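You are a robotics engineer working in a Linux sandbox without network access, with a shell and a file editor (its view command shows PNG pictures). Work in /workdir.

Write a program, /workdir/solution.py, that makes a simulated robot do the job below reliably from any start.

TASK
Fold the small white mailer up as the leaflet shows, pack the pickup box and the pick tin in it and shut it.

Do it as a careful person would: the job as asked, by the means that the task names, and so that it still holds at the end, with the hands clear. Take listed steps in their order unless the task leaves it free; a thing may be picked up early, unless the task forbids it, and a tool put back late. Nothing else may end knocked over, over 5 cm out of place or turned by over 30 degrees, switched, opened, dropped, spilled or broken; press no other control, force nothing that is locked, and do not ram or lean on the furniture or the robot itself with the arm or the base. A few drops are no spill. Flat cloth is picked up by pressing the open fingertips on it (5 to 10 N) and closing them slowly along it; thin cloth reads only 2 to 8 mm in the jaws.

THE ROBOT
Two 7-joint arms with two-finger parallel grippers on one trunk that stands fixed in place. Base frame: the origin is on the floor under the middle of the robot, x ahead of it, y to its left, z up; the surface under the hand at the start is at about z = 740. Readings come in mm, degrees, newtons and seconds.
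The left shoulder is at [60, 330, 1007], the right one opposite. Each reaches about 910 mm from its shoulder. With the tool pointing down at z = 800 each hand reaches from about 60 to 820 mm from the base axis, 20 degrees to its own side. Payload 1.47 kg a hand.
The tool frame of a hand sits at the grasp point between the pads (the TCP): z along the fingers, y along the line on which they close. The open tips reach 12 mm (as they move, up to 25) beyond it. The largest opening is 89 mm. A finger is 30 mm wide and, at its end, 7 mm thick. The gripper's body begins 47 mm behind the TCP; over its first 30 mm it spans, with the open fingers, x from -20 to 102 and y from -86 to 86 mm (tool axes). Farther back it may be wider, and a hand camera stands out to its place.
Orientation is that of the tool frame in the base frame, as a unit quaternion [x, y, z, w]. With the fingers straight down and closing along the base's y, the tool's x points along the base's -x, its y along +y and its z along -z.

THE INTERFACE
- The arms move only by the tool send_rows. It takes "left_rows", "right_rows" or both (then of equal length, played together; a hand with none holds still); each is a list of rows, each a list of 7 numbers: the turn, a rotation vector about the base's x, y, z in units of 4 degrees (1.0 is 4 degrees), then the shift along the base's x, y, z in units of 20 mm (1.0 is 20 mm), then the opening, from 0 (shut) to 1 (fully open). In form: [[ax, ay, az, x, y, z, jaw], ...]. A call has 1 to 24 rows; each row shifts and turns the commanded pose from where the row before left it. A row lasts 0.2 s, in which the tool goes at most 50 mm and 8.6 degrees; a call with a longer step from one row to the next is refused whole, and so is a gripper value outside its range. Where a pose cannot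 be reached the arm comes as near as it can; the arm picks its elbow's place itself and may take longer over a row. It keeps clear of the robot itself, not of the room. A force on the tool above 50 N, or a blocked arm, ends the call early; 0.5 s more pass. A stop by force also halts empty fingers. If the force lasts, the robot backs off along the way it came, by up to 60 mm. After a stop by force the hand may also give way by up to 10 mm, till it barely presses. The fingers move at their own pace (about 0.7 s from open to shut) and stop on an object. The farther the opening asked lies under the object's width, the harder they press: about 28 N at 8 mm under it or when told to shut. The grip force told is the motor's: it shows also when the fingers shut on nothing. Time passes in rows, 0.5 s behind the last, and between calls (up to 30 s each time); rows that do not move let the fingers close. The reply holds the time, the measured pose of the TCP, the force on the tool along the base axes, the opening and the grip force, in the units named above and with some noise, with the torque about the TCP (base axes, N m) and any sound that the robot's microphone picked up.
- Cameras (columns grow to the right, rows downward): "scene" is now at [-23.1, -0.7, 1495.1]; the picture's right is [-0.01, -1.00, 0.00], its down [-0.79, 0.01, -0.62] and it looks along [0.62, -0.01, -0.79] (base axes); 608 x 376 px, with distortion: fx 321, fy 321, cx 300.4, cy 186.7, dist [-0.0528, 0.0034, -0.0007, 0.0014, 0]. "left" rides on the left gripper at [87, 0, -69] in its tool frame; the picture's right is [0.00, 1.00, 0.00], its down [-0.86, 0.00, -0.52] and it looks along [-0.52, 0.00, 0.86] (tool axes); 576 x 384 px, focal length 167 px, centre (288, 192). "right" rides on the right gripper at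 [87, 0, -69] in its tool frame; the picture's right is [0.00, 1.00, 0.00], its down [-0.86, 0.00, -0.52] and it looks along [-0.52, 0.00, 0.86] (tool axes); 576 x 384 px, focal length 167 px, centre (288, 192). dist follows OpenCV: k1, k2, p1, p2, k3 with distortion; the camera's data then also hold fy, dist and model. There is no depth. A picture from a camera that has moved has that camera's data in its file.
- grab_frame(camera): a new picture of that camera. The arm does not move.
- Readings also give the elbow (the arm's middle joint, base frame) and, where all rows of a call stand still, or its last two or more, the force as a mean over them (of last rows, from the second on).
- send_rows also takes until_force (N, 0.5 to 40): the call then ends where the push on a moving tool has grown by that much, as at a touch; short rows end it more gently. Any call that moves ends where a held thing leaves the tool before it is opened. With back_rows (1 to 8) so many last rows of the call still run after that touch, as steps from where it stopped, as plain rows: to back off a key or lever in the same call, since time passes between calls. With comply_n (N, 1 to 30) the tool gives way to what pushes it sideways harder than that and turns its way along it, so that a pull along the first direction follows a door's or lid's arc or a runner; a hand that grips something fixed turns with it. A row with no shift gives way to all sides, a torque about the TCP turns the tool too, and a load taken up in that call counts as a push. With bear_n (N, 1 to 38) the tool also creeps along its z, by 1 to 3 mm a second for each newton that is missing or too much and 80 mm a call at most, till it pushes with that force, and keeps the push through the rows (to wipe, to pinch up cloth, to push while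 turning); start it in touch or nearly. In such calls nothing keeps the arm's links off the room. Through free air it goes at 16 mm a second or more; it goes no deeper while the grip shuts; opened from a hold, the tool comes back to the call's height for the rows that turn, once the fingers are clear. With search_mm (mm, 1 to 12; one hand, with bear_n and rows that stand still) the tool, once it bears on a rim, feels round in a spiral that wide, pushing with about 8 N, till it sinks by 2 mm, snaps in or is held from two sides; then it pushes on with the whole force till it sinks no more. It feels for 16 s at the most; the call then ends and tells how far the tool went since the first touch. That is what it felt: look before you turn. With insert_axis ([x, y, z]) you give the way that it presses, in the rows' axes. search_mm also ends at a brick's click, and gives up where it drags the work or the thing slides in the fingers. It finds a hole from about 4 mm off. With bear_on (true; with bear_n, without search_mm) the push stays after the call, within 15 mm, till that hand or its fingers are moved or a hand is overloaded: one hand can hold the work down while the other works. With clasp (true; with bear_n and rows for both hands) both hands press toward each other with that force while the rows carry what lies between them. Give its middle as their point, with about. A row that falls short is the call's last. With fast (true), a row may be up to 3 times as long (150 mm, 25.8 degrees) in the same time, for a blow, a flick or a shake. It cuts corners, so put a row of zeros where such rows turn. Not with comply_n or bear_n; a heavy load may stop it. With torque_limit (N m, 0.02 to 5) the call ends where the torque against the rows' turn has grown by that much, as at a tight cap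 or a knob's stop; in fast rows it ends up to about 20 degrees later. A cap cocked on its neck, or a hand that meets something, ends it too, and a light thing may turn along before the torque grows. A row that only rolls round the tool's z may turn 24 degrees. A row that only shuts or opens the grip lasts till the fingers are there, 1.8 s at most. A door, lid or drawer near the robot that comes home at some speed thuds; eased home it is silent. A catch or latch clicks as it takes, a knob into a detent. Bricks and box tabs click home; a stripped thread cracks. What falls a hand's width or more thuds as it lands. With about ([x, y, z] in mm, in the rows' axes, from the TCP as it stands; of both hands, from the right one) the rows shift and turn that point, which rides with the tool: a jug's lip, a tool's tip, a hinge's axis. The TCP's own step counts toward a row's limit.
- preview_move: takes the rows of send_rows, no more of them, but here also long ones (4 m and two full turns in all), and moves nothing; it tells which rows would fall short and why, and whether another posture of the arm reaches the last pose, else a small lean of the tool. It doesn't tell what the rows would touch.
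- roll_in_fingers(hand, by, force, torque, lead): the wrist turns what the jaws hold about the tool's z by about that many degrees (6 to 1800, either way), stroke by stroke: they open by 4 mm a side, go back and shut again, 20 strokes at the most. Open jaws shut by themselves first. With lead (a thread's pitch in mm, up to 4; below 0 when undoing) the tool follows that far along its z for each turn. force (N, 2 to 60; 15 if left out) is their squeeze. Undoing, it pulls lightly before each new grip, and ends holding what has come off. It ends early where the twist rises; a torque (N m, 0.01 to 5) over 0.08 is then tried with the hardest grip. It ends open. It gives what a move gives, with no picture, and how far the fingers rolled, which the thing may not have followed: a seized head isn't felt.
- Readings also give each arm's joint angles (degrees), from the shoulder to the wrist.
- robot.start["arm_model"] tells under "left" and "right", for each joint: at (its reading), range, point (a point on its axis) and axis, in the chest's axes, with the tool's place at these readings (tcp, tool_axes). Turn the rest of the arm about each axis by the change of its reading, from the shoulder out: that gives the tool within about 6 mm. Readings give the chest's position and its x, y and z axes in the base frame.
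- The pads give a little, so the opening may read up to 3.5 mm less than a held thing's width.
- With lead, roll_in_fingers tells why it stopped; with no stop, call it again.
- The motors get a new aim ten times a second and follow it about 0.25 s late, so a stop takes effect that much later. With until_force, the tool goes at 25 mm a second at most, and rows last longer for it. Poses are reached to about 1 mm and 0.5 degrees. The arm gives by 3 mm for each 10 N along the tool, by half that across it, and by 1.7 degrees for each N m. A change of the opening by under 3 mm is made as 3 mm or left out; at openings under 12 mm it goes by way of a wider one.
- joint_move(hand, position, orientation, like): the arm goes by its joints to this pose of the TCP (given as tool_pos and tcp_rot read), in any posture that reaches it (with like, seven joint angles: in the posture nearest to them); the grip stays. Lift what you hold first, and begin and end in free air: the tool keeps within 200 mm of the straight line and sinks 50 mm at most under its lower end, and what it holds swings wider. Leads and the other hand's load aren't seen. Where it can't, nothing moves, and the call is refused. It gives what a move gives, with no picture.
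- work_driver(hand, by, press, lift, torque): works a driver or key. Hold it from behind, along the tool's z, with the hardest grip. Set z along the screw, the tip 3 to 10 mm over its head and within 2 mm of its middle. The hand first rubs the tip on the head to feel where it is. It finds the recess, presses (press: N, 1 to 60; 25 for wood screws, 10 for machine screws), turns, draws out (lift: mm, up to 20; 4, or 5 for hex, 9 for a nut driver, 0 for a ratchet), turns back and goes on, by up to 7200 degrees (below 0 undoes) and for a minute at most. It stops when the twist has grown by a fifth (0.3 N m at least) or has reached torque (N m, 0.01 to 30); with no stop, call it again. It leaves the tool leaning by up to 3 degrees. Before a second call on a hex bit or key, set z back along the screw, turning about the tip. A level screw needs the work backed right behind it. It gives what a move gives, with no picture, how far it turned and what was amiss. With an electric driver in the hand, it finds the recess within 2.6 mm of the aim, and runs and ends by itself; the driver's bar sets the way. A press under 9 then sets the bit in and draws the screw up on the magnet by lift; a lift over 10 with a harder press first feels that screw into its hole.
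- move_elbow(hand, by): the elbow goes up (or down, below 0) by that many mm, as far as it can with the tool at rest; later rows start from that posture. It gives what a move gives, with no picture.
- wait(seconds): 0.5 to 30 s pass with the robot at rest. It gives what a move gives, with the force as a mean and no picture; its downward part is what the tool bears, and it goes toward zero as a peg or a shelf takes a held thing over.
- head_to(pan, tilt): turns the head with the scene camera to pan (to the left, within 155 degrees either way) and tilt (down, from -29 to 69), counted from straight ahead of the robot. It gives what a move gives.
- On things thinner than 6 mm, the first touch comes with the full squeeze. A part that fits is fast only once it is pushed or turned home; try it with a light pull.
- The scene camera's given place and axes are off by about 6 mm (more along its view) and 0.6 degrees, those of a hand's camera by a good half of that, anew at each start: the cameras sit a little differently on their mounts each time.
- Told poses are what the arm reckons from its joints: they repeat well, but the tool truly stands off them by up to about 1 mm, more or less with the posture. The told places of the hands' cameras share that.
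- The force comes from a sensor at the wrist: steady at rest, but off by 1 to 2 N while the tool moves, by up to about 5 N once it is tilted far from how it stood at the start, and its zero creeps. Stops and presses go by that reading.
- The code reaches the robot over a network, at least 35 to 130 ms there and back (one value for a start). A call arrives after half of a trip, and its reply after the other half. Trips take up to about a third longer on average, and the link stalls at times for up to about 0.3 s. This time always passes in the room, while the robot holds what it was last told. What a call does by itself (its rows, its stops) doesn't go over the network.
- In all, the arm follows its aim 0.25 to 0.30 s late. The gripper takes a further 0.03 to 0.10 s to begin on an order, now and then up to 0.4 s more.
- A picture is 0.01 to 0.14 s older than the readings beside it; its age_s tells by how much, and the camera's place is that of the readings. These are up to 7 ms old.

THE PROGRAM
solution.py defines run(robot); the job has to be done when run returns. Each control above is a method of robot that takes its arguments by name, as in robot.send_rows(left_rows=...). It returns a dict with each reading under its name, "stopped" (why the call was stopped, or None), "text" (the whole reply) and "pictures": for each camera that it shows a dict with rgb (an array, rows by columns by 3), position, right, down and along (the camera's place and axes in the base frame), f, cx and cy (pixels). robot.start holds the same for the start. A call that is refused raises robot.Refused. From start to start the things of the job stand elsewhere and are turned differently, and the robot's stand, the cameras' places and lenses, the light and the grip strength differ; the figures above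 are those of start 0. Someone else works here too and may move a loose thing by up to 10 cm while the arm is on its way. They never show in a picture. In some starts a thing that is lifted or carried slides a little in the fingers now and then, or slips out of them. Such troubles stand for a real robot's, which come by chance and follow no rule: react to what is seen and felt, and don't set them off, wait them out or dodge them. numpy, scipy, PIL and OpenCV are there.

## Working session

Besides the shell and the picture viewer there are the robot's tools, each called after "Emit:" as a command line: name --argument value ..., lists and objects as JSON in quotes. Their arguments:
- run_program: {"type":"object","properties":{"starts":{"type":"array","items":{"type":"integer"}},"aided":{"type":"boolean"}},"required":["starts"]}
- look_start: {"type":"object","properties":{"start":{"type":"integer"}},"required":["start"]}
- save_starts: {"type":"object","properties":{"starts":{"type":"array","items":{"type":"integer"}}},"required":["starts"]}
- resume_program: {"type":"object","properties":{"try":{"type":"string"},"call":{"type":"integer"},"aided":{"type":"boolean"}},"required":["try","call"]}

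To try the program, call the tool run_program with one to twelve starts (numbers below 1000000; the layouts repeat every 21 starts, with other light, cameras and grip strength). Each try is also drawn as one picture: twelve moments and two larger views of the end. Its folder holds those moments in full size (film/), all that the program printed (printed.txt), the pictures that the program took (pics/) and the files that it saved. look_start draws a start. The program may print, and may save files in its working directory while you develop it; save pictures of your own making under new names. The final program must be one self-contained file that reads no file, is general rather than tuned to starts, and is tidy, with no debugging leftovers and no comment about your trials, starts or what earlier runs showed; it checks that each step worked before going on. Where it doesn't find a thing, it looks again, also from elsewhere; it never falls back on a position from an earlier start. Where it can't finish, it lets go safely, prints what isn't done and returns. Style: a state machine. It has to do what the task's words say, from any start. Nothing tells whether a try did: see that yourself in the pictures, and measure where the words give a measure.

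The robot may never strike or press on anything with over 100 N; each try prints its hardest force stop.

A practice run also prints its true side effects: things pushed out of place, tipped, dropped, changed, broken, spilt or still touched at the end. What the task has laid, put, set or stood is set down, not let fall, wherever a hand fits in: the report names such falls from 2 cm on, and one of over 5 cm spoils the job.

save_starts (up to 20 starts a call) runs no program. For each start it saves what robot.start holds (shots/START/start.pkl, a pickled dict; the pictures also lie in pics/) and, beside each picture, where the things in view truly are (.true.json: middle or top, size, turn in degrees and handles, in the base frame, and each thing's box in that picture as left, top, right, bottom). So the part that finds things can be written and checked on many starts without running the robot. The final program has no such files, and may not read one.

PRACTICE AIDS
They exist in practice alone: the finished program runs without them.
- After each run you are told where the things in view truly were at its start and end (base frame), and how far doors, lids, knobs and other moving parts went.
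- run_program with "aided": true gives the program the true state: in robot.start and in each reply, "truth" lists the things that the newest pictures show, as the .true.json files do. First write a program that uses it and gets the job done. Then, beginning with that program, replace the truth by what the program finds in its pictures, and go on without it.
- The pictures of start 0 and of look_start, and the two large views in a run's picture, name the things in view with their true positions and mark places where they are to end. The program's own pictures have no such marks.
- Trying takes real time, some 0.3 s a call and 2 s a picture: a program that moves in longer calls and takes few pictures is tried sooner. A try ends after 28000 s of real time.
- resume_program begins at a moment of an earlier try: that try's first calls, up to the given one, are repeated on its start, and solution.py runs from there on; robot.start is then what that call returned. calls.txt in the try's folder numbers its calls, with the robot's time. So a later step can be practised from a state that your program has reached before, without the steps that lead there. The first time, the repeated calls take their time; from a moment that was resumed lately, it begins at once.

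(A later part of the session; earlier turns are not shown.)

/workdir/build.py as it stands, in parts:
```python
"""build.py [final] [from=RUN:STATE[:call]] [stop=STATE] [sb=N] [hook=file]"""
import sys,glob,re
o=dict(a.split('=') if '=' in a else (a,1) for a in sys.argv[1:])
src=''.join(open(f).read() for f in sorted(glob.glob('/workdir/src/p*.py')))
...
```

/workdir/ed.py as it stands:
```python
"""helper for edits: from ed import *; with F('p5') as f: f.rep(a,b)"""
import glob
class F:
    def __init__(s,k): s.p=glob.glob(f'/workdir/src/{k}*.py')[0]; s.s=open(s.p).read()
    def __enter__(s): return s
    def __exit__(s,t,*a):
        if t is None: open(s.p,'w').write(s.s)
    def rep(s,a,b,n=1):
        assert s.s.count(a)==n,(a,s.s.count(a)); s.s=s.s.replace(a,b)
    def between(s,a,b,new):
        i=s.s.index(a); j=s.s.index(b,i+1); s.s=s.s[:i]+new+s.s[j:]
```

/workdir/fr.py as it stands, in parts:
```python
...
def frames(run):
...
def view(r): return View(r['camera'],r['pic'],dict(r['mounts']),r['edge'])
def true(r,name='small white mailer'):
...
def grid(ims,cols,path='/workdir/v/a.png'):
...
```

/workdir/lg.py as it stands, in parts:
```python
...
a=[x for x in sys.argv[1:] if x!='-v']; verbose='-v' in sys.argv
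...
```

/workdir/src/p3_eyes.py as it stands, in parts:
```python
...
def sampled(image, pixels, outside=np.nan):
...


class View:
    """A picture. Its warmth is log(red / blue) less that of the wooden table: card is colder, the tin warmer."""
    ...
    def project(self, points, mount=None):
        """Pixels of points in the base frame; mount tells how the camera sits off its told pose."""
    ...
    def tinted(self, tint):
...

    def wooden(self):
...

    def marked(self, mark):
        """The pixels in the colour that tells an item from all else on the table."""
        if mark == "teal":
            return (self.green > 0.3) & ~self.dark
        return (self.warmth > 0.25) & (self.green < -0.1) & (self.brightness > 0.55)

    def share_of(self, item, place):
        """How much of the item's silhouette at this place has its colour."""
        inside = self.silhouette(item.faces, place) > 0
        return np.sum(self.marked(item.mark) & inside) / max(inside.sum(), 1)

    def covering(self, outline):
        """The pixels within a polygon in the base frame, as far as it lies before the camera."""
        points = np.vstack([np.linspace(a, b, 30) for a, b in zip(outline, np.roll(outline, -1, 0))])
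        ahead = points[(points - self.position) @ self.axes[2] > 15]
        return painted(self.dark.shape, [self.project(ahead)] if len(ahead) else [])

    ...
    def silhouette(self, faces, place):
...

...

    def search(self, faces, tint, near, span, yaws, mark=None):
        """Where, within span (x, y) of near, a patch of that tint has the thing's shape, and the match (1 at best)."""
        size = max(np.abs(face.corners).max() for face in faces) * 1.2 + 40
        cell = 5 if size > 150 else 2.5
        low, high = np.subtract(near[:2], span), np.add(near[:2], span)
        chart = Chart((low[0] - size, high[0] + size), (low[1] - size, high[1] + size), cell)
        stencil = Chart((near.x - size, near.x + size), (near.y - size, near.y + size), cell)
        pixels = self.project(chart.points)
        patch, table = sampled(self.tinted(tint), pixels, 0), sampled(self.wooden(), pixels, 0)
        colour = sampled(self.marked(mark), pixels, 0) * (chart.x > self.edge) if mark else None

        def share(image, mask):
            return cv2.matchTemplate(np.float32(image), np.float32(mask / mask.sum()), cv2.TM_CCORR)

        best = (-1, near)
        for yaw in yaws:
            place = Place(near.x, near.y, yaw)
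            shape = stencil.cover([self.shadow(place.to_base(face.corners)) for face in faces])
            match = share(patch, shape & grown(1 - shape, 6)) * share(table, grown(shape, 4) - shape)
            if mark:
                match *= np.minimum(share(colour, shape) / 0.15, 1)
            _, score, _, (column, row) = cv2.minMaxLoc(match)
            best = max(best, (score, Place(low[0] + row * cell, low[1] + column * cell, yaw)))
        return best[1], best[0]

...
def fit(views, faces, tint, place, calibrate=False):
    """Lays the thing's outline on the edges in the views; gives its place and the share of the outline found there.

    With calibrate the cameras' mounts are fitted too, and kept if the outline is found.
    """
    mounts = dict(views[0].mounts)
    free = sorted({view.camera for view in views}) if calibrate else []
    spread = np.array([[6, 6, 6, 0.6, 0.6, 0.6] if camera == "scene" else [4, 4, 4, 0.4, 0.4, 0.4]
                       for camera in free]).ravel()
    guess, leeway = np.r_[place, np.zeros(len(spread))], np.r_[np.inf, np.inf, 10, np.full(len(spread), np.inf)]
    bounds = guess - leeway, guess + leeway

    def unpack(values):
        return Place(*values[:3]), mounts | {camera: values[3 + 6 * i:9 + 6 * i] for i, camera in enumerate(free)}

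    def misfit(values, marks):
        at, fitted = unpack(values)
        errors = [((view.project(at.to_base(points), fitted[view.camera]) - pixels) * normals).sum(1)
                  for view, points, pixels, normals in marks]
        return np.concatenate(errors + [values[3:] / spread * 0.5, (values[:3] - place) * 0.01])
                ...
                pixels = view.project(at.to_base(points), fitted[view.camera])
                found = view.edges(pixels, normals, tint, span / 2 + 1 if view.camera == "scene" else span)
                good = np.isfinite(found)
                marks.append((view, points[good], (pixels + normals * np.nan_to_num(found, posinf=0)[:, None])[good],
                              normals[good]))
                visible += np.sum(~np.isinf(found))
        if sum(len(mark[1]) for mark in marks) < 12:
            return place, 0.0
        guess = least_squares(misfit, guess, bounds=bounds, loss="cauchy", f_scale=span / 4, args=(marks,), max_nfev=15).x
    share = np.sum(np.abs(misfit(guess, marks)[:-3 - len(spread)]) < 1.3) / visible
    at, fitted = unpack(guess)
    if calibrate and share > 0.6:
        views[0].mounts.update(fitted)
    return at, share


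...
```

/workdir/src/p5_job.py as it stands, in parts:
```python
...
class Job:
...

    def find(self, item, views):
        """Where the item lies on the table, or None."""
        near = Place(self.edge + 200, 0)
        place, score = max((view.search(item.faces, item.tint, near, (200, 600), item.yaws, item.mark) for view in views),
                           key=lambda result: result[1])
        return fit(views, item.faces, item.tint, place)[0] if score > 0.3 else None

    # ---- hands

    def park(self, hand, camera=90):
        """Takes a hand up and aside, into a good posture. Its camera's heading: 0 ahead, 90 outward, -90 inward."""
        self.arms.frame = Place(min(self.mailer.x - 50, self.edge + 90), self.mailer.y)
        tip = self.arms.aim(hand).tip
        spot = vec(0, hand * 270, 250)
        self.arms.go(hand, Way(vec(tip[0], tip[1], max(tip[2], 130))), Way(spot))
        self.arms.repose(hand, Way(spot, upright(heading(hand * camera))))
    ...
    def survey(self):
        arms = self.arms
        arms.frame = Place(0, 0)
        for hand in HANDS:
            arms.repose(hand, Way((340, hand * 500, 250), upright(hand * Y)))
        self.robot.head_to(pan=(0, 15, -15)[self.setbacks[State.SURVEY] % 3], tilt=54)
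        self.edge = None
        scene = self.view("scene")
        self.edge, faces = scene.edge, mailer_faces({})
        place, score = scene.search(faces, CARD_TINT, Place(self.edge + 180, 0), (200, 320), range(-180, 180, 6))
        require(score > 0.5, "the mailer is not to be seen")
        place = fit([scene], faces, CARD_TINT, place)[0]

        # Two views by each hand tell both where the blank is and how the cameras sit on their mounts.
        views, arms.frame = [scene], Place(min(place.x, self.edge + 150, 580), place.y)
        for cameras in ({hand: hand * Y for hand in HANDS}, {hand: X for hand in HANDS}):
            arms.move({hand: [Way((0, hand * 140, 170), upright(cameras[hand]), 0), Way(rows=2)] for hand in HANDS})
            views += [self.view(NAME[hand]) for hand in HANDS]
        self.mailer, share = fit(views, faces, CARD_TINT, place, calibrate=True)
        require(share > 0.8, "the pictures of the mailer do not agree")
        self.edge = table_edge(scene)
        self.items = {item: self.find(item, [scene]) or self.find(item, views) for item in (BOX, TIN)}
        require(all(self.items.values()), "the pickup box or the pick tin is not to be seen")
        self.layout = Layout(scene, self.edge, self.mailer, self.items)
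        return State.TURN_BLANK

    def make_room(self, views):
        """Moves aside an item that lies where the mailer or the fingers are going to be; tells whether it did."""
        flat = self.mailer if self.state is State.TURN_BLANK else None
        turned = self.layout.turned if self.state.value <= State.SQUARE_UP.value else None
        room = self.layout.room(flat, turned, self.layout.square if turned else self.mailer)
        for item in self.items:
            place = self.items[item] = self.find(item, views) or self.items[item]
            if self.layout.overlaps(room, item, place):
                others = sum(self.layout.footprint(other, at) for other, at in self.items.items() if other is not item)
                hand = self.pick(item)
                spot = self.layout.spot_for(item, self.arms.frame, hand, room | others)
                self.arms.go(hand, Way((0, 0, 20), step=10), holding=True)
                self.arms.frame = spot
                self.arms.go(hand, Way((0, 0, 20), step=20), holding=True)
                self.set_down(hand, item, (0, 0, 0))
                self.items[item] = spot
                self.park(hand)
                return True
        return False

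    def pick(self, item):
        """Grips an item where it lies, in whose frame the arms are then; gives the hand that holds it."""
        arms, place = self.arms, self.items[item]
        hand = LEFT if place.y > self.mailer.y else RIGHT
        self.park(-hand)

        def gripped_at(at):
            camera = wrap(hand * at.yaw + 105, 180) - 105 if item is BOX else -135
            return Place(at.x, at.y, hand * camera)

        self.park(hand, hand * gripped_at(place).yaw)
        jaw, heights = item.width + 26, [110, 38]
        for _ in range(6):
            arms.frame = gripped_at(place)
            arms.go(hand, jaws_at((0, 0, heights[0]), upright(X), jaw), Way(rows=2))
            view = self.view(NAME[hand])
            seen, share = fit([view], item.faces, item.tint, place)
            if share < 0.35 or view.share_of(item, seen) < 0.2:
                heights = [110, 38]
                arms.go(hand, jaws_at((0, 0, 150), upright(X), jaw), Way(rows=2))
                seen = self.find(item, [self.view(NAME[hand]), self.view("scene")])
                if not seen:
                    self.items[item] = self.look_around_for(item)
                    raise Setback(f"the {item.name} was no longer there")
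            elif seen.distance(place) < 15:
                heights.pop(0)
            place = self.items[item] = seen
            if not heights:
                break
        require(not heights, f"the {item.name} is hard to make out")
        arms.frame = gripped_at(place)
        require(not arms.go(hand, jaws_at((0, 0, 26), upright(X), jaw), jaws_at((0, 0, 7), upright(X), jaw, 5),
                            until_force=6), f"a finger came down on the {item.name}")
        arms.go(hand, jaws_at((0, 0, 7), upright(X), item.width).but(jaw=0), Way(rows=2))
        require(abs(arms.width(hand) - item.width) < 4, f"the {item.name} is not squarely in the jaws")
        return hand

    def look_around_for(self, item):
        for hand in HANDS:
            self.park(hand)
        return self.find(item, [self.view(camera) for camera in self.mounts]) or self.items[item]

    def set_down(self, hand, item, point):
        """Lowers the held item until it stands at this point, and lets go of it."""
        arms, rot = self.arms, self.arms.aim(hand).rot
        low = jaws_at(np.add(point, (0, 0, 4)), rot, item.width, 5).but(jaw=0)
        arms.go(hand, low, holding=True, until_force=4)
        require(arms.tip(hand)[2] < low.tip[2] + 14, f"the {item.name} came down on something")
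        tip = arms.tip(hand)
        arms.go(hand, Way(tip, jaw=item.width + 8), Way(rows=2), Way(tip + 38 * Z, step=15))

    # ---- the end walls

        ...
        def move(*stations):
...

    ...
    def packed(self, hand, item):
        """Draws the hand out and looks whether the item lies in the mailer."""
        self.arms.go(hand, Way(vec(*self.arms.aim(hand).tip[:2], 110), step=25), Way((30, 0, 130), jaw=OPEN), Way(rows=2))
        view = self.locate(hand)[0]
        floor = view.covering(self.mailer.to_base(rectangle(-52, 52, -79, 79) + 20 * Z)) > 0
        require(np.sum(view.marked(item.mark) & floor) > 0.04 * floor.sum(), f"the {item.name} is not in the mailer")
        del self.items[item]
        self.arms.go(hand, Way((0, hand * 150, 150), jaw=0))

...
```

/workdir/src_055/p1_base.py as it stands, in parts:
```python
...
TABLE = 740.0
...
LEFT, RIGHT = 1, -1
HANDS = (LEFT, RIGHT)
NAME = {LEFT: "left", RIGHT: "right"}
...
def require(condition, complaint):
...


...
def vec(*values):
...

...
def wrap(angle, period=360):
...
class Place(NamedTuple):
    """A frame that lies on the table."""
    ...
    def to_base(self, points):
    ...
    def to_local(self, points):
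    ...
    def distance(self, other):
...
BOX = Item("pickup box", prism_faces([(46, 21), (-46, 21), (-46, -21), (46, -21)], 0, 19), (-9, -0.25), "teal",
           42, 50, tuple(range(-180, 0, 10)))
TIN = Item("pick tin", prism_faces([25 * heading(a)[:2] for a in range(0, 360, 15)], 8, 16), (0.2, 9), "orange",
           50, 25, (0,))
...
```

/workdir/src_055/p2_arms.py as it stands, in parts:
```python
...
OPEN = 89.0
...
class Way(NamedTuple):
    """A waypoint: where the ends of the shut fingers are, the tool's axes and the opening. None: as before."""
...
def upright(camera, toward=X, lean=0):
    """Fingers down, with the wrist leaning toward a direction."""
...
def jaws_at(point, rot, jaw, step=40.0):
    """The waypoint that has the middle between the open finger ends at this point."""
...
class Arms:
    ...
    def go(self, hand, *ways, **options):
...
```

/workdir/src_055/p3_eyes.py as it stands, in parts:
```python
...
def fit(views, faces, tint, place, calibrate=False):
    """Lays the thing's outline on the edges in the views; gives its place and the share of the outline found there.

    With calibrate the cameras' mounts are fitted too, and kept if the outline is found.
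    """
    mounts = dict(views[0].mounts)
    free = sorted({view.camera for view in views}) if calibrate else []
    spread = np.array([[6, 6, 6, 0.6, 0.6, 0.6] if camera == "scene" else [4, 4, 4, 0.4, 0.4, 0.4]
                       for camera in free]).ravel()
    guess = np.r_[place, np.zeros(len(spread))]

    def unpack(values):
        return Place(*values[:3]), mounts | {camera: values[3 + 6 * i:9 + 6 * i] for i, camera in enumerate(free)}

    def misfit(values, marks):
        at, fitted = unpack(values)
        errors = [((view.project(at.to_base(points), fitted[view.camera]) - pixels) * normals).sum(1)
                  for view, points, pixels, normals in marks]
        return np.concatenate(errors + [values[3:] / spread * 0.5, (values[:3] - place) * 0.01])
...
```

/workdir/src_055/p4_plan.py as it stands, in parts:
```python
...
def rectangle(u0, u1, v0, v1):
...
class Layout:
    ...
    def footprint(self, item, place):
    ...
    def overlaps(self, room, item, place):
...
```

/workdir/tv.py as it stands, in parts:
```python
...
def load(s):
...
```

View /workdir/v/a.png

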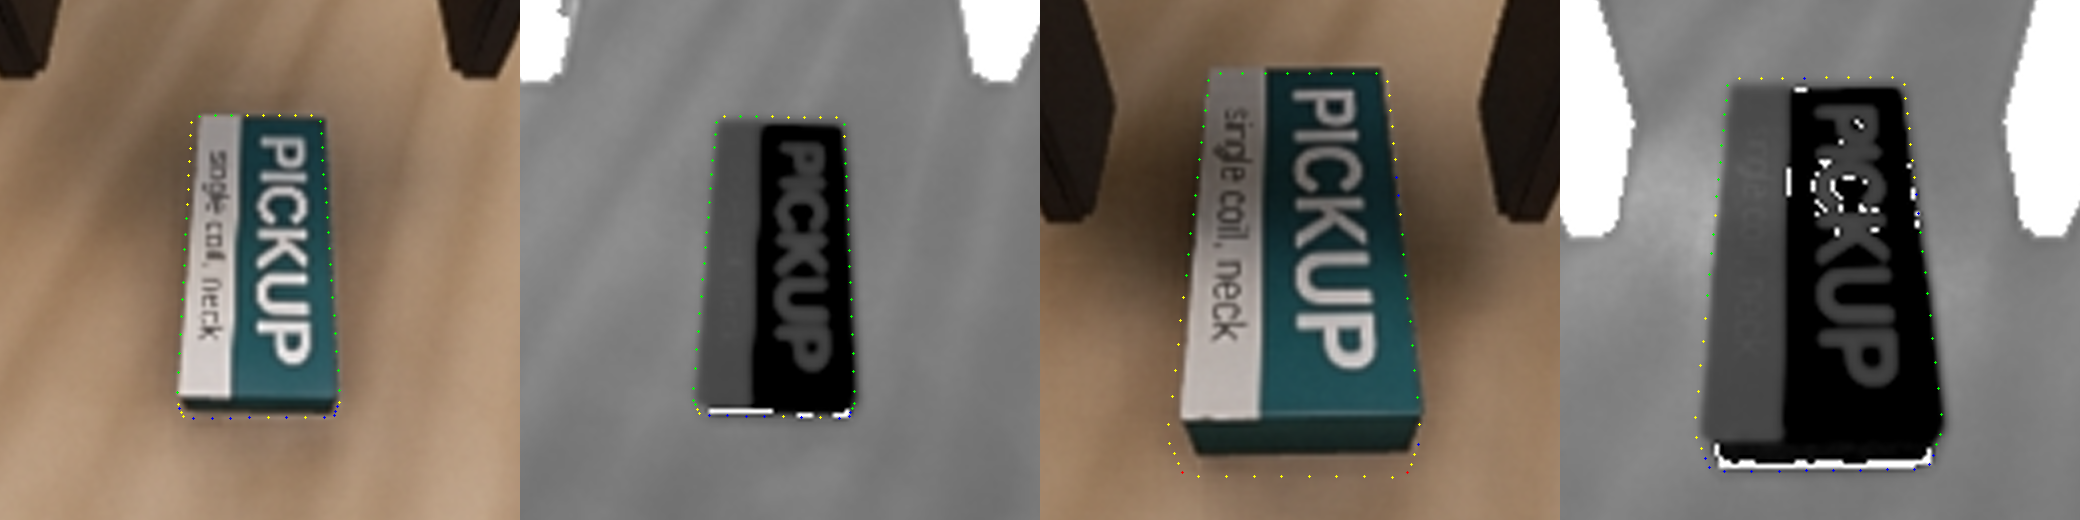

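```bash
cd /workdir && python3 - <<'EOF'
from ed import *
with F('p3') as f:
    f.rep("def search(self, faces, tint, near, span, yaws, mark=None):","def search(self, faces, tint, near, span, yaws, cell=5, mark=None):")
    f.rep("""        cell = 5 if size > 150 else 2.5
""","")
    f.between("    def share_of(","    def covering(","""    def spot(self, item, near, span):
        \"\"\"Where an item lies within span (x, y) of near, and the match.\"\"\"
        rough = self.search(item.faces, item.tint, near, span, item.yaws, 2.5, item.mark)[0]
        yaws = rough.yaw + np.linspace(-8, 8, 9) if len(item.yaws) > 1 else item.yaws
        return self.search(item.faces, item.tint, rough, (6, 6), yaws, 1, item.mark)

""")
    f.rep("""    guess, leeway = np.r_[place, np.zeros(len(spread))], np.r_[np.inf, np.inf, 10, np.full(len(spread), np.inf)]
    bounds = guess - leeway, guess + leeway
""","""    guess = np.r_[place, np.zeros(len(spread))]
""")
    f.rep("bounds=bounds, ","")
EOF
cat > t3.py <<'EOF'
exec(open('/workdir/fr.py').read())
import time
for run in ('055','048_start0','048_start16','048_start9'):
  F=frames(run)
  for n,r in F.items():
    w=' '.join(r['where'])
    if 'pick' in w or (run!='055' and ('survey' in w or n%5==0)) or (run=='055' and n in(185,186,199,152,153)):
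        if not r['edge']: continue
        v=view(r); o=[]
        for it,nm in ((TIN,'pick tin'),(BOX,'pickup box')):
            if nm not in r['T']: continue
            t=true(r,nm); t0=time.time()
            p,s=v.spot(it,Place(r['edge']+200,0),(200,600))
            e=t.to_local(vec(p.x,p.y,TABLE))[:2]
            o.append('%s d%3.0f %.2f %s'%(nm[-3:],np.linalg.norm(v.position-t.to_base(vec(0,0,0))),s,np.round(np.r_[e,wrap(p.yaw-t.yaw,180)*(it is BOX)],0) if s>0.1 else ''))
        print(run,n,r['camera'][0],' | '.join(o))
print(time.time()-t0)
EOF
python3 t3.py
```

```text
055 199 s tin d1033 0.79 [-3.  1.  0.] | box d1000 0.37 [1. 2. 1.]
055 205 l tin d556 0.00  | box d216 0.52 [-14.  -0.   1.]
055 207 l tin d532 0.00  | box d155 0.36 [-33.   2.  -3.]
055 225 r tin d216 0.32 [  1. -11.   0.] | box d341 0.06 
055 227 r tin d253 0.34 [ 4. -9.  0.] | box d366 0.19 [-288.  555.  -81.]
055 228 s tin d1033 0.76 [-3.  1.  0.] | box d916 0.29 [-1. -1. 89.]
055 230 r tin d217 0.32 [  2. -11.   0.] | box d338 0.05 
055 232 r tin d254 0.34 [ 0. -9.  0.] | box d363 0.18 [-291.  558.   87.]
055 233 s tin d1033 0.77 [-3.  1.  0.] | box d916 0.29 [-1. -1. 89.]
055 235 r tin d217 0.33 [  3. -11.   0.] | box d338 0.06 
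055 237 r tin d254 0.34 [ 4. -9.  0.] | box d363 0.18 [-259.  556.  -75.]
055 238 s tin d1033 0.77 [-3.  1.  0.] | box d916 0.29 [ 4. -0. 89.]
055 240 r tin d218 0.33 [  3. -11.   0.] | box d338 0.05 
055 242 r tin d152 0.23 [  4. -32.   0.] | box d307 0.00 
055 244 r tin d252 0.35 [-4. -9.  0.] | box d367 0.19 [-289.  550.  -81.]
055 245 s tin d1033 0.77 [-3.  1.  0.] | box d916 0.29 [ 4. -0. 89.]
055 247 r tin d217 0.25 [  1. -30.   0.] | box d341 0.08 
055 249 r tin d254 0.35 [ -2. -10.   0.] | box d366 0.11 [-263.  555.  -17.]
055 250 s tin d1033 0.77 [-3.  1.  0.] | box d916 0.29 [-1. -1. 89.]
048_start0 6 l tin d570 0.00  | box d283 0.15 [72. -2. -9.]
048_start0 7 r tin d274 0.13 [  4. -13.   0.] | box d615 0.06 
048_start0 9 l tin d494 0.02  | box d326 0.56 [-8. -1.  1.]
048_start0 10 r tin d299 0.33 [  6. -12.   0.] | box d539 0.00 
048_start0 15 r tin d239 0.22 [  7. -18.   0.] | box d537 0.01 
048_start0 20 r tin d329 0.00  | box d545 0.25 [-15.   0.  -1.]
048_start0 30 r tin d315 0.30 [  1. -14.   0.] | box d476 0.00 
048_start0 95 l tin d598 0.00  | box d265 0.25 [42.  0.  3.]
048_start0 115 l tin d594 0.00  | box d266 0.23 [50.  8.  1.]
048_start0 150 r tin d269 0.06  | box d604 0.00 
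048_start16 6 l tin d535 0.00  | box d294 0.12 [89.  7.  8.]
048_start16 7 r tin d270 0.00  | box d633 0.00 
048_start16 9 l tin d459 0.15 [-1. 10. -0.] | box d334 0.49 [1. 0. 0.]
048_start16 10 r tin d284 0.33 [  0. -12.  -0.] | box d553 0.00 
048_start16 18 l tin d531 0.00  | box d217 0.54 [-11.   0.   0.]
048_start16 20 l tin d513 0.00  | box d151 0.39 [-39.   0.   0.]
048_start16 30 r tin d379 0.00  | box d794 0.17 [750. 269. -81.]
048_start16 40 l tin d526 0.20 [ 1.  2. -0.] | box d276 0.34 [-6. -0.  1.]
048_start16 125 l tin d591 0.03  | box d264 0.27 [31.  7. 11.]
048_start16 145 l tin d588 0.03  | box d265 0.28 [37.  4.  3.]
048_start16 180 l tin d584 0.01  | box d266 0.28 [40.  2.  3.]
048_start9 6 l tin d563 0.02  | box d300 0.00 
048_start9 7 r tin d272 0.09  | box d653 0.21 [-24. -25.  15.]
048_start9 9 l tin d487 0.09  | box d353 0.36 [-11.  -2.   1.]
048_start9 10 r tin d296 0.31 [ -3. -15.  -0.] | box d577 0.00 
048_start9 18 l tin d591 0.00  | box d215 0.38 [-16.  -1.   5.]
048_start9 20 l tin d572 0.00  | box d152 0.24 [-28. -12.   9.]
048_start9 30 r tin d368 0.01  | box d819 0.10 [686. 491. -68.]
048_start9 40 l tin d551 0.46 [ 1.  3. -0.] | box d291 0.30 [-9.  1.  0.]
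048_start9 75 l tin d602 0.00  | box d266 0.24 [ 18. -33.  84.]
048_start9 125 l tin d677 0.00  | box d275 0.28 [ -2.   4. -36.]
048_start9 145 l tin d677 0.00  | box d276 0.27 [ -2.   4. -36.]
048_start9 175 r tin d310 0.00  | box d574 0.00 
048_start9 195 r tin d309 0.00  | box d574 0.00 
048_start9 200 r tin d310 0.00  | box d574 0.00 
0.12838077545166016
```

```bash
cd /workdir && python3 - <<'EOF'
from ed import *
with F('p3') as f:
    f.between("    def spot(","    def covering(","""    def spot(self, item, near, span):
        \"\"\"Where an item lies within span (x, y) of near, and the match. Its shape in the picture depends on its place.\"\"\"
        for reach in (span, (30, 30)):
            near = self.search(item.faces, item.tint, near, reach, item.yaws, 2.5, item.mark)[0]
        yaws = near.yaw + np.linspace(-8, 8, 9) if len(item.yaws) > 1 else item.yaws
        return self.search(item.faces, item.tint, near, (6, 6), yaws, 1, item.mark)

""")
EOF
sed -i "s/p,s=v.spot(it,Place(r\['edge'\]+200,0),(200,600))/p,s=v.spot(it,Place(r['edge']+200,0),(200,600)) if v.camera=='scene' else v.spot(it,Place(t.x+60,t.y-70),(130,130))/" t3.py; python3 t3.py | sed 's/[a-z]* d[0-9]* 0.0[0-9] *//g'
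```

```text
055 199 s tin d1033 0.78 [-3.  1.  0.] | box d1000 0.38 [2. 1. 1.]
055 205 l | box d216 0.75 [0. 1. 1.]
055 207 l | box d155 0.71 [1. 0. 1.]
055 225 r tin d216 0.79 [-1.  0.  0.] | box d341 -0.00 
055 227 r tin d253 0.64 [-1.  1.  0.] | 
055 228 s tin d1033 0.75 [-3.  1.  0.] | box d916 0.29 [-1. -1. 89.]
055 230 r tin d217 0.79 [-1.  0.  0.] | 
055 232 r tin d254 0.67 [-1.  1.  0.] | box d363 -0.00 
055 233 s tin d1033 0.77 [-3.  1.  0.] | box d916 0.29 [-1. -1. 89.]
055 235 r tin d217 0.80 [-1.  0.  0.] | 
055 237 r tin d254 0.65 [-1.  1.  0.] | box d363 -0.00 
055 238 s tin d1033 0.77 [-3.  1.  0.] | box d916 0.29 [ 4. -0. 89.]
055 240 r tin d218 0.78 [-1.  1.  0.] | 
055 242 r tin d152 0.84 [-2.  2.  0.] | box d307 -0.00 
055 244 r tin d252 0.61 [-1.  1.  0.] | box d367 -0.00 
055 245 s tin d1033 0.77 [-3.  1.  0.] | box d916 0.29 [ 4. -0. 89.]
055 247 r tin d217 0.79 [-1.  1.  0.] | 
055 249 r tin d254 0.62 [-1.  1.  0.] | 
055 250 s tin d1033 0.77 [-3.  1.  0.] | box d916 0.29 [-1. -1. 89.]
048_start0 6 l | box d283 0.14 [57. 25. 69.]
048_start0 7 r tin d274 0.35 [ 3. -7.  0.] | 
048_start0 9 l | box d326 0.71 [-0. -1.  1.]
048_start0 10 r tin d299 0.79 [6. 1. 0.] | 
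048_start0 15 r tin d239 0.70 [0. 2. 0.] | 
048_start0 20 r | box d545 0.32 [ 2.  0. -3.]
048_start0 30 r tin d315 0.74 [-0.  2.  0.] | 
048_start0 95 l tin d598 -0.00  | box d265 0.35 [ 28. -25. -89.]
048_start0 115 l tin d594 -0.00  | box d266 0.35 [ 27. -25. -89.]
048_start0 150 r tin d269 0.30 [-2.  1.  0.] | 
048_start16 6 l | box d294 0.12 [89.  9. 10.]
048_start16 7 r | 
048_start16 9 l tin d459 0.13 [-2. 12. -0.] | box d334 0.57 [14.  1.  0.]
048_start16 10 r tin d284 0.77 [ 3.  1. -0.] | 
048_start16 18 l | box d217 0.76 [-0. -0.  0.]
048_start16 20 l | box d151 0.72 [ 0. -0.  0.]
048_start16 30 r | 
048_start16 40 l tin d526 0.19 [ 1.  4. -0.] | box d276 0.47 [0. 0. 1.]
048_start16 125 l | box d264 0.30 [35.  0. -1.]
048_start16 145 l | box d265 0.30 [39.  1. -1.]
048_start16 180 l | box d266 0.30 [41.  0. -1.]
048_start9 6 l tin d563 -0.00  | 
048_start9 7 r tin d272 0.37 [-1. -1. -0.] | box d653 0.21 [-24. -25.  15.]
048_start9 9 l tin d487 0.15 [ 6. 11. -0.] | box d353 0.46 [-2. -1.  3.]
048_start9 10 r tin d296 0.81 [ 0.  0. -0.] | 
048_start9 18 l | box d215 0.71 [-3.  2. -1.]
048_start9 20 l | box d152 0.70 [-0.  1. -1.]
048_start9 30 r | 
048_start9 40 l tin d551 0.60 [ 2. 12. -0.] | box d291 0.45 [-0.  1.  0.]
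048_start9 75 l | box d266 0.23 [43.  4. 30.]
048_start9 125 l | box d275 0.35 [-1.  8. -2.]
048_start9 145 l | box d276 0.34 [-1.  1.  0.]
048_start9 175 r | 
048_start9 195 r | 
048_start9 200 r | 
0.09302210807800293
```

```bash
cd /workdir && ls shots | tr '\n' ' '; ls shots/0 shots/0/pics; cat > t4.py <<'EOF'
exec(open('/workdir/fr.py').read())
import json
for s in sorted(map(int,__import__('os').listdir('shots'))):
    st=pickle.load(open(f'shots/{s}/start.pkl','rb'))
    tr=json.load(open(glob.glob(f'shots/{s}/pics/*scene*.true.json')[0]))
    tr=tr if isinstance(tr,list) else tr['things']
    v=View('scene',st['pictures']['scene'],{'scene':np.zeros(6)}); o=[]
    for it,nm in ((TIN,'pick tin'),(BOX,'pickup box')):
        t=[t for t in tr if t['name']==nm]
        p,sc=v.spot(it,Place(v.edge+200,0),(200,600))
        if t: c=t[0].get('centre') or t[0].get('middle'); o.append('%.2f %s'%(sc,np.round(vec(p.x-c[0],p.y-c[1],wrap(p.yaw-t[0].get('yaw',0),180)*(it is BOX)))))
        else: o.append('%.2f hidden'%sc)
    print(s,*o,sep=' | ')
EOF
python3 t4.py
```

```text
0 1 10 11 12 13 14 15 16 17 18 19 2 20 3 4 5 6 7 8 9 shots/0:
pics
start.pkl

shots/0/pics:
000_left.json
000_left.png
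000_left.true.json
000_right.json
000_right.png
000_right.true.json
000_scene.json
000_scene.png
000_scene.true.json
0 | 0.75 [8. 0. 0.] | 0.39 [13. -2.  1.]
1 | 0.81 [  3. -12.  -0.] | 0.24 [  2. -12.   1.]
2 | 0.75 [ 2.  7. -0.] | 0.36 [ 8.  2. -4.]
3 | 0.80 [ 6. -6. -0.] | 0.36 [11. -2. -1.]
4 | 0.83 [ 7. 12. -0.] | 0.35 [17.  8. -6.]
5 | 0.81 [-2. 14.  0.] | 0.23 [ -4.  -5. -27.]
6 | 0.78 [-12.  12.  -0.] | 0.36 [-8.  2.  0.]
7 | 0.60 [10. -4. -0.] | 0.30 [ 17.   5. -10.]
8 | 0.83 [-8. -2. -0.] | 0.39 [  0. -11.  -1.]
9 | 0.68 [-8. -2. -0.] | 0.33 [ 4. -4. -1.]
10 | 0.82 [-2. -8. -0.] | 0.27 [3. 3. 3.]
11 | 0.85 [-3. -2. -0.] | 0.35 [2. 1. 3.]
12 | 0.78 [-9.  9. -0.] | 0.36 [-4.  4.  1.]
13 | 0.79 [-2.  9.  0.] | 0.34 [15. 13.  1.]
14 | 0.79 [-6.  4. -0.] | 0.33 [-5. -2.  1.]
15 | 0.75 [-2. -4. -0.] | 0.33 [-6. -8. -3.]
16 | 0.81 [  2. -12.  -0.] | 0.36 [ 2. -8.  0.]
17 | 0.76 [12.  2. -0.] | 0.37 [27. 10.  3.]
18 | 0.75 [10. 12.  0.] | 0.42 [15. 14.  0.]
19 | 0.68 [-0.  7. -0.] | 0.26 [-4.  8. -5.]
20 | 0.81 [-12.   1.   0.] | 0.33 [ 5. -7. -1.]
```

```bash
cd /workdir && python3 - <<'EOF'
from ed import *
with F('p3') as f:
    f.rep("near, (6, 6), yaws, 1, item.mark)",'near, (5, 5), yaws, 2.5 if self.camera == "scene" else 1, item.mark)')
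EOF
python3 t4.py | cut -d'|' -f3 | tr '\n' ';'; python3 t3.py | grep " s "
```

```text
 0.59 [18.  0.  3.]; 0.33 [  8. -10.  -3.]; 0.59 [12.  3. -2.]; 0.64 [15. -4.  3.]; 0.65 [14.  8.  2.]; 0.35 [  0.   1. -19.]; 0.60 [-2.  2. -6.]; 0.50 [22.  7. -6.]; 0.57 [  4. -10.   5.]; 0.58 [-2. -4.  1.]; 0.44 [6. 6. 5.]; 0.64 [-3.  0. -1.]; 0.57 [ 0.  3. -1.]; 0.59 [ 9. 16. -5.]; 0.59 [ 1. -2. -5.]; 0.62 [-1. -6. -3.]; 0.60 [  6. -10.   2.]; 0.60 [23.  8. -3.]; 0.66 [17. 14.  0.]; 0.39 [ 0.  8. -3.]; 0.58 [-1. -8. -9.];055 199 s tin d1033 0.90 [-4.  0.  0.] | box d1000 0.59 [ 1.  6. -3.]
055 228 s tin d1033 0.90 [-4.  0.  0.] | box d916 0.40 [-2.  1. 83.]
055 233 s tin d1033 0.90 [-4.  0.  0.] | box d916 0.40 [-2.  1. 83.]
055 238 s tin d1033 0.90 [-4.  0.  0.] | box d916 0.40 [-4. -2. 83.]
055 245 s tin d1033 0.90 [-4.  0.  0.] | box d916 0.40 [-2.  1. 83.]
055 250 s tin d1033 0.90 [-4.  0.  0.] | box d916 0.40 [-4. -2. 83.]
```

```bash
cd /workdir && python3 - <<'EOF'
from ed import *
with F('p5') as f:
    f.between("    def find(self, item, views):","    # ---- hands",'''    def find(self, item, views):
        """Where the item lies on the table, by the first of these views that shows it, or None."""
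        near, span = (self.items[item], (130, 130)) if self.items[item] else (Place(self.edge + 200, 0), (200, 600))
        for view in views:
            place, match = view.spot(item, near, span)
            if match > (0.25 if view.camera == "scene" else 0.55):
                return place
        return None

''')
    f.rep("""        self.items = {item: self.find(item, [scene]) or self.find(item, views) for item in (BOX, TIN)}
""","""        self.items = dict.fromkeys((BOX, TIN))
        self.items = {item: self.find(item, views) for item in self.items}
""")
    f.between("    def pick(self, item):","        require(not arms.go(hand, jaws_at((0, 0, 26)",'''    def pick(self, item):
        """Grips an item where it lies, in whose frame the arms are then; gives the hand that holds it."""
        arms = self.arms
        if not self.items[item]:
            self.look_around_for(item)
        hand = LEFT if self.items[item].y > self.mailer.y else RIGHT

        def gripped_at(place, camera):
            return Place(place.x, place.y, camera + (item is BOX) * wrap(place.yaw - camera, 180))

        grip = gripped_at(self.items[item], hand * (-105 if item is BOX else -135))
        self.park(-hand)
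        self.park(hand, hand * grip.yaw)
        jaw, heights = item.width + 26, [110, 38]
        for _ in range(6):
            arms.frame = grip
            arms.go(hand, jaws_at((0, 0, heights[0]), upright(X), jaw), Way(rows=2))
            seen = self.items[item] = self.find(item, [self.view(NAME[hand])])
            require(seen, f"the {item.name} is no longer there")
            heights = heights[1:] if seen.distance(grip) < 25 else [110, 38]
            grip = gripped_at(seen, grip.yaw)
            if not heights:
                break
        require(not heights, f"the {item.name} does not stay put")
        arms.frame = grip
''')
    f.between("    def look_around_for(","    def set_down(",'''    def look_around_for(self, item):
        """Searches the whole table, with the hands out of the head's view and then with the hands' cameras."""
        arms = self.arms
        for hand in HANDS:
            self.park(hand)
        arms.frame = Place(0, 0)
        arms.move({hand: [Way((340, hand * 500, 250))] for hand in HANDS})
        self.items[item] = self.find(item, [self.view("scene")])
        for y in (380, 220):
            if not self.items[item]:
                arms.move({hand: [Way((self.edge + 60, hand * y, 250), upright(X), OPEN)] for hand in HANDS})
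                self.items[item] = self.find(item, [self.view(NAME[hand]) for hand in HANDS])
        require(self.items[item], f"the {item.name} is not to be seen")

''')
    f.rep("""            place = self.items[item] = self.find(item, views) or self.items[item]
            if self.layout.overlaps(room, item, place):
                others = sum(self.layout.footprint(other, at) for other, at in self.items.items() if other is not item)
""","""            self.items[item] = self.find(item, views) or self.items[item]
            if not self.items[item]:
                self.look_around_for(item)
                return True
        for item, place in self.items.items():
            if self.layout.overlaps(room, item, place):
                others = sum(self.layout.footprint(other, at) for other, at in self.items.items() if other is not item)
""")
    f.rep("Way((30, 0, 130), jaw=OPEN)","Way((0, 0, 130), jaw=OPEN)")
EOF
sed -n 215,222p runs/055_start0/calls.txt | cut -c1-150; python3 build.py from=055:PACK_TIN truth
```

```text
215 370.4 s send_rows
216 373.4 s send_rows
217 375.4 s send_rows
218 375.5 s grab_frame
219 376.9 s send_rows
220 378.9 s send_rows
221 385.1 s joint_move
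222 386.1 s send_rows
resume: try 055_start0 call 219
```

Emit:
resume_program --try "055_start0" --call 219 --aided true

```text
start 0: the program ran to its end; ended at 416 s after 20 calls; force stops 0; side effects: none; picture: runs/056_start0/film.png
truly, at the start (base frame, mm): small white mailer middle [568.0, -66.0, 741.0], turned -94.0 degrees; pickup box middle [579.0, 262.0, 749.0], turned -73.0 degrees; small white mailer inside top [572.0, -66.0, 743.0], turned -94.0 degrees; pick tin middle [594.0, -343.0, 748.0], turned -3.0 degrees; small white mailer right inner wall middle [555.0, -248.0, 741.0], turned to 0.0 degrees (shut 90.0, open 0.0); small white mailer right wall top middle [557.0, -216.0, 741.0], turned to 0.0 degrees (shut 90.0, open 0.0); small white mailer right outer wall middle [560.0, -183.0, 741.0], turned to -0.0 degrees (shut 90.0, open 0.0); small white mailer right front ear middle [478.0, -168.0, 741.0], turned to -0.0 degrees (shut 90.0, open 0.0); small white mailer right back ear middle [642.0, -180.0, 741.0], turned to 0.0 degrees (shut 90.0, open 0.0); small white mailer front wall middle [485.0, -59.0, 741.0], turned to 0.0 degrees (shut 90.0, open 0.0); small white mailer right lid wing middle [726.0, -176.0, 741.0], turned to 0.0 degrees (shut 90.0, open 0.0); small white mailer back wall middle [652.0, -72.0, 741.0], turned to -0.0 degrees (shut 90.0, open 0.0); small white mailer lid middle [733.0, -78.0, 741.0], turned to -0.0 degrees (shut 90.0, open 0.0); lamp jewel middle [448.0, -230.0, 585.0], turned -90.0 degrees; small white mailer left front ear middle [494.0, 49.0, 741.0], turned to -0.0 degrees (shut 90.0, open 0.0); amplifier chassis middle [520.0, 455.0, 624.0], turned -90.0 degrees
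truly, at the end (base frame, mm): small white mailer middle [494.0, -51.0, 741.0], turned -91.0 degrees; pickup box middle [499.0, -2.0, 752.0], turned 179.0 degrees; small white mailer inside top [498.0, -51.0, 743.0], turned -91.0 degrees; pick tin middle [498.0, -66.0, 751.0], turned 41.0 degrees; small white mailer tuck flap middle [586.0, -53.0, 926.0], turned to -0.7 degrees (shut 90.0, open 0.0); small white mailer lid middle [563.0, -53.0, 851.0], turned to -16.0 degrees (shut 90.0, open 0.0); small white mailer right lid wing middle [562.0, -151.0, 851.0], turned to -1.4 degrees (shut 90.0, open 0.0); small white mailer left lid wing middle [566.0, 46.0, 851.0], turned to 0.0 degrees (shut 90.0, open 0.0); small white mailer right wall top middle [492.0, -136.0, 800.0], turned to 93.5 degrees (shut 90.0, open 0.0); small white mailer left wall top middle [495.0, 34.0, 800.0], turned to 93.2 degrees (shut 90.0, open 0.0); small white mailer front wall middle [440.0, -50.0, 771.0], turned to 90.1 degrees (shut 90.0, open 0.0); small white mailer back wall middle [548.0, -52.0, 771.0], turned to 89.3 degrees (shut 90.0, open 0.0); small white mailer right inner wall middle [492.0, -133.0, 771.0], turned to 85.8 degrees (shut 90.0, open 0.0); small white mailer left inner wall middle [495.0, 30.0, 771.0], turned to 86.1 degrees (shut 90.0, open 0.0); small white mailer right outer wall middle [492.0, -140.0, 771.0], turned to 89.5 degrees (shut 90.0, open 0.0); small white mailer left outer wall middle [496.0, 37.0, 771.0], turned to 89.5 degrees (shut 90.0, open 0.0)
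truly, parts that move: small white mailer right inner wall turns from 90 (shut) to 0 (open) degrees: 0 at the start, 0 to 108.3 on the way, 85.8 at the end; small white mailer right wall top turns from 90 (shut) to 0 (open) degrees: 0 at the start, 0 to 98.9 on the way, 93.5 at the end; small white mailer right outer wall turns from 90 (shut) to 0 (open) degrees: -0 at the start, -0 to 90.4 on the way, 89.5 at the end; small white mailer right front ear turns from 90 (shut) to 0 (open) degrees: -0 at the start, -0 to 90 on the way, 89.5 at the end; small white mailer right back ear turns from 90 (shut) to 0 (open) degrees: 0 at the start, 0 to 90 on the way, 89.5 at the end; small white mailer front wall turns from 90 (shut) to 0 (open) degrees: 0 at the start, 0 to 91.5 on the way, 90.1 at the end; small white mailer right lid wing turns from 90 (shut) to 0 (open) degrees: 0 at the start, -1.5 to 0 on the way, -1.4 at the end; small white mailer back wall turns from 90 (shut) to 0 (open) degrees: -0 at the start, -0 to 91.3 on the way, 89.3 at the end
call 237 PACK_TIN: the pick tin is not in the mailer
stop before PACK_TIN call 239 t 415.6 L=-17 B=89 F=90 lbe=90 rbe=90 rfe=90 lfe=90 ro=89 li=86 lt=94 lo=90 rw=-2 ri=86 rt=94
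end t 415.6 calls 239 T=-1 L=-17 B=89 F=90 lbe=90 rbe=90 rfe=90 lfe=90 ro=89 li=86 lt=94 lo=90 rw=-2 ri=86 rt=94
```

```bash
cd /workdir; python3 lg.py 056 | cut -c1-170; cat > t4.py <<'EOF'
exec(open('/workdir/fr.py').read())
F=frames('056'); n=max(F); r=F[n]; v=view(r); t=true(r)
floor=v.covering(t.to_base(rectangle(-52,52,-79,79)+20*Z))>0
for m in ('orange','teal'): print(m,(v.marked(m)&floor).sum()/floor.sum())
px=v.project(true(r,'pick tin').to_base(vec(18,0,19))[None])[0].astype(int)
print([a[px[1],px[0]] for a in (v.warmth,v.green,v.brightness)])
im=r['pic']['rgb'][...,::-1].copy(); m=im.copy(); m[v.marked('orange')]=(255,0,255); m[v.marked('teal')]=(0,255,0)
grid([im[::-1,::-1],m[::-1,::-1]],2)
EOF
python3 t4.py
```

```text
##### 056_start0
===== PACK_TIN after call 219 L=-17 B=89 F=90 lbe=90 rbe=90 rfe=90 lfe=90 ro=89 li=86 lt=94 lo=90 rw=-2 ri=86 rt=94
229 pack:1319>pick:1059  |R 0,-1,5 F0,-1,0 w49.5 # tin@595,-342,749,-3,0
230 pack_tin:1346>pack:1320  |R 1,0,100 F0,-1,-0 w49.5 # tin@594,-343,844,-3,0
231 pack_tin:1346>pack:1322  |R 2,-15,100 F0,1,0 w49.5 # tin@498,-66,844,41,0
   locate: err 0.1,0.5,-0.3 before 0.0,0.0,0.0
233 pack_tin:1346>pack:1325  |R 2,-15,78 F-0,1,0 w49.5 # tin@497,-66,822,41,0
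234 pack:1326>set_down:1081  |R 2,-15,7 F-0,1,1 w49.5 # tin@498,-66,751,41,0 >> stopped in row 15 (right hand): touchne, as far along as the tool got
235 pack:1326>set_down:1084  |R 2,-15,45 F0,1,0 w58.0 # box@499,-2,752,179,0
   locate: err 0.1,0.5,-0.4 before 0.1,0.5,-0.3
!!!!! SETBACK the pick tin is not in the mailer
===== PACK_TIN after call 239 L=-17 B=89 F=90 lbe=90 rbe=90 rfe=90 lfe=90 ro=89 li=86 lt=94 lo=90 rw=-2 ri=86 rt=94
orange 0.0
teal 0.06834963081221312
[np.float32(0.036262035), np.float32(-0.11953692), np.float32(0.8515079)]
```

View /workdir/v/a.png

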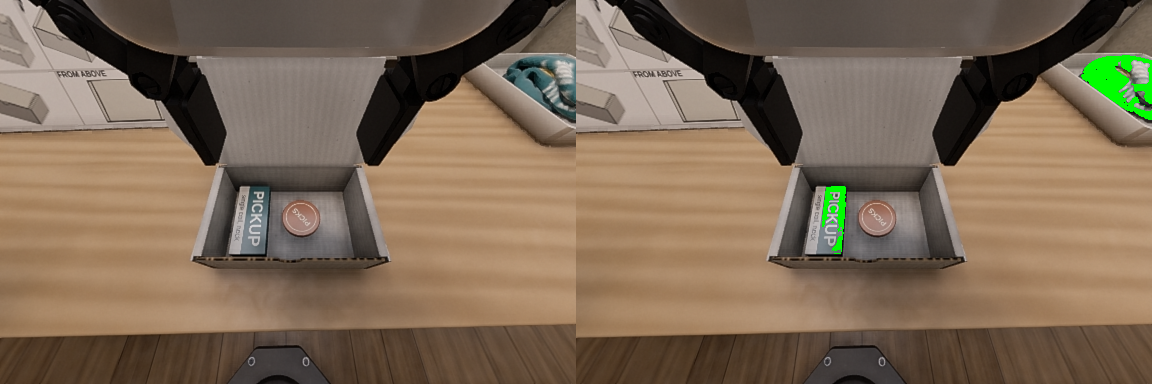

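```bash
cd /workdir && cat > t5.py <<'EOF'
exec(open('/workdir/fr.py').read())
import json
for s in range(21):
    st=pickle.load(open(f'shots/{s}/start.pkl','rb')); edge=None; o=[]
    for cam in ('scene','left','right'):
        tr=json.load(open(glob.glob(f'shots/{s}/pics/*{cam}*.true.json')[0])); tr=tr if isinstance(tr,list) else tr['things']
        try: v=View(cam,st['pictures'][cam],{cam:np.zeros(6)},edge)
        except Setback: continue
        edge=v.edge
        tab=v.covering(rectangle(edge+20,edge+250,-420,420)+TABLE*Z)>0
        wood=cv2.erode(np.uint8(v.wooden()&tab),np.ones((7,7)))>0
        o.append('%s wood g %.2f'%(cam[0],np.percentile(v.green[wood],0.5)) if wood.sum()>100 else '')
        for t in tr:
            c=t.get('centre') or t.get('middle')
            if t['name']=='pick tin' and cam!='scene':
                m=cv2.erode(v.silhouette(TIN.faces[:1],Place(c[0],c[1])),np.ones((5,5)))>0
                if m.sum()>20: o.append('tin w %.2f g %.2f b %.2f'%tuple(np.median(a[m]) for a in (v.warmth,v.green,v.brightness)))
    print(s,*o,sep=' | ')
EOF
python3 t5.py
```

```text
0 | s wood g -0.04 | l wood g -0.02 | r wood g -0.03 | tin w 0.33 g -0.21 b 1.00
1 | s wood g -0.02 | l wood g -0.02 | tin w 0.38 g -0.20 b 1.02 | r wood g -0.02 | tin w 0.38 g -0.20 b 0.99
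2 | s wood g -0.04 | l wood g -0.04 | tin w 0.35 g -0.19 b 0.97 | r wood g -0.04 | tin w 0.25 g -0.18 b 0.99
3 | s wood g -0.03 | l wood g -0.04 | tin w 0.43 g -0.23 b 1.00 | r wood g -0.03 | tin w 0.31 g -0.20 b 1.04
4 | s wood g -0.03 | l wood g -0.04 | tin w 0.40 g -0.22 b 1.05 | r wood g -0.03 | tin w 0.34 g -0.21 b 1.06
5 | s wood g -0.02 | l wood g -0.02 | tin w 0.37 g -0.20 b 1.04 | r wood g -0.03 | tin w 0.30 g -0.20 b 1.03
6 | s wood g -0.02 | l wood g -0.03 | r wood g -0.02 | tin w 0.37 g -0.23 b 1.00
7 | s wood g -0.04 | l wood g -0.04 | tin w 0.43 g -0.25 b 0.95 | r wood g -0.03 | tin w 0.28 g -0.19 b 0.96
8 | s wood g -0.03 | l wood g -0.04 | tin w 0.28 g -0.17 b 1.05 | r wood g -0.04 | tin w 0.46 g -0.25 b 1.02
9 | s wood g -0.03 | l wood g -0.04 | tin w 0.42 g -0.23 b 1.02 | r wood g -0.04 | tin w 0.46 g -0.24 b 1.03
10 | s wood g -0.03 | l wood g -0.03 | tin w 0.23 g -0.13 b 1.01 | r wood g -0.04 | tin w 0.50 g -0.25 b 1.00
11 | s wood g -0.04 | l wood g -0.03 | r wood g -0.03 | tin w 0.43 g -0.24 b 1.00
12 | s wood g -0.03 | l wood g -0.04 | tin w 0.43 g -0.24 b 1.02 | r wood g -0.03 | tin w 0.30 g -0.20 b 1.06
13 | s wood g -0.02 | l wood g -0.03 | tin w 0.29 g -0.16 b 1.06 | r wood g -0.04 | tin w 0.31 g -0.19 b 1.05
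14 | s wood g -0.03 | l wood g -0.03 | tin w 0.46 g -0.23 b 1.02 | r wood g -0.03 | tin w 0.38 g -0.21 b 1.01
15 | s wood g -0.03 | l wood g -0.03 | tin w 0.29 g -0.18 b 1.06 | r wood g -0.04 | tin w 0.28 g -0.19 b 1.05
16 | s wood g -0.02 | l wood g -0.03 | tin w 0.26 g -0.14 b 1.03 | r wood g -0.04 | tin w 0.35 g -0.20 b 1.00
17 | s wood g -0.03 | l wood g -0.05 | tin w 0.39 g -0.22 b 1.02 | r wood g -0.03 | tin w 0.34 g -0.20 b 1.03
18 | s wood g -0.03 | l wood g -0.04 | tin w 0.36 g -0.21 b 0.99 | r wood g -0.03 | tin w 0.35 g -0.22 b 1.01
19 | s wood g -0.02 | l wood g -0.03 | tin w 0.35 g -0.21 b 1.08 | r wood g -0.03 | tin w 0.46 g -0.24 b 1.03
20 | s wood g -0.03 | l wood g -0.03 | tin w 0.29 g -0.15 b 1.02 | r wood g -0.03 | tin w 0.42 g -0.23 b 1.02
```

```bash
cd /workdir && python3 - <<'EOF'
from ed import *
with F('p3') as f:
    f.rep("return (self.warmth > 0.25) & (self.green < -0.1) & (self.brightness > 0.55)","return (self.green < -0.08) & (self.brightness > 0.5)")
    f.rep("""        patch, table = sampled(self.tinted(tint), pixels, 0), sampled(self.wooden(), pixels, 0)
        colour = sampled(self.marked(mark), pixels, 0) * (chart.x > self.edge) if mark else None
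""","""        marked = self.marked(mark) if mark else np.zeros_like(self.dark)
        patch, table, colour = (sampled(mask, pixels, 0) for mask in (self.tinted(tint) | marked, self.wooden() & ~marked, marked))
""")
    f.rep("match *= np.minimum(share(colour, shape) / 0.15, 1)","match *= np.minimum(share(colour * (chart.x > self.edge), shape) / 0.15, 1)")
with F('p5') as f:
    f.rep("> 0.04 * floor.sum()","> 0.02 * floor.sum()")
EOF
python3 t4.py; python3 t3.py | grep -o "^[0-9a-z_]* [0-9]* . tin d[0-9]* 0.[2-9][^|]*" | awk '{printf "%s; ",$0}' | sed 's/048_start//g'; echo; python3 build.py from=055:PACK_TIN truth
```

```text
orange 0.026142486529634804
teal 0.06834963081221312
[np.float32(0.036262035), np.float32(-0.11953692), np.float32(0.8515079)]
055 199 s tin d1033 0.83 [-4.  0.  0.] ; 055 225 r tin d216 0.87 [-1.  1.  0.] ; 055 227 r tin d253 0.84 [-1.  1.  0.] ; 055 228 s tin d1033 0.80 [-4.  0.  0.] ; 055 230 r tin d217 0.86 [-1.  1.  0.] ; 055 232 r tin d254 0.85 [-1.  1.  0.] ; 055 233 s tin d1033 0.79 [-4.  0.  0.] ; 055 235 r tin d217 0.86 [-1.  1.  0.] ; 055 237 r tin d254 0.85 [-1.  1.  0.] ; 055 238 s tin d1033 0.81 [-2.  0.  0.] ; 055 240 r tin d218 0.86 [-1.  1.  0.] ; 055 242 r tin d152 0.87 [-2.  2.  0.] ; 055 244 r tin d252 0.83 [-1.  1.  0.] ; 055 245 s tin d1033 0.80 [-4.  0.  0.] ; 055 247 r tin d217 0.88 [-1.  1.  0.] ; 055 249 r tin d254 0.84 [-1.  1.  0.] ; 055 250 s tin d1033 0.81 [-4.  0.  0.] ; 0 7 r tin d274 0.51 [ 3. -6.  0.] ; 0 10 r tin d299 0.77 [5. 1. 0.] ; 0 15 r tin d239 0.73 [0. 2. 0.] ; 0 30 r tin d315 0.80 [-0.  2.  0.] ; 0 150 r tin d269 0.30 [-3.  2.  0.] ; 16 7 r tin d270 0.23 [ 1. -5. -0.] ; 16 9 l tin d459 0.39 [-0. 17. -0.] ; 16 10 r tin d284 0.76 [ 3.  1. -0.] ; 16 30 r tin d379 0.48 [-1. -1. -0.] ; 16 40 l tin d526 0.60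 [ 2. 10. -0.] ; 9 7 r tin d272 0.55 [-1.  0. -0.] ; 9 9 l tin d487 0.23 [-11.  32.  -0.] ; 9 10 r tin d296 0.81 [ 0.  0. -0.] ; 9 30 r tin d368 0.24 [-1. -1. -0.] ; 9 40 l tin d551 0.68 [ 1.  4. -0.] ; 
resume: try 055_start0 call 219
```

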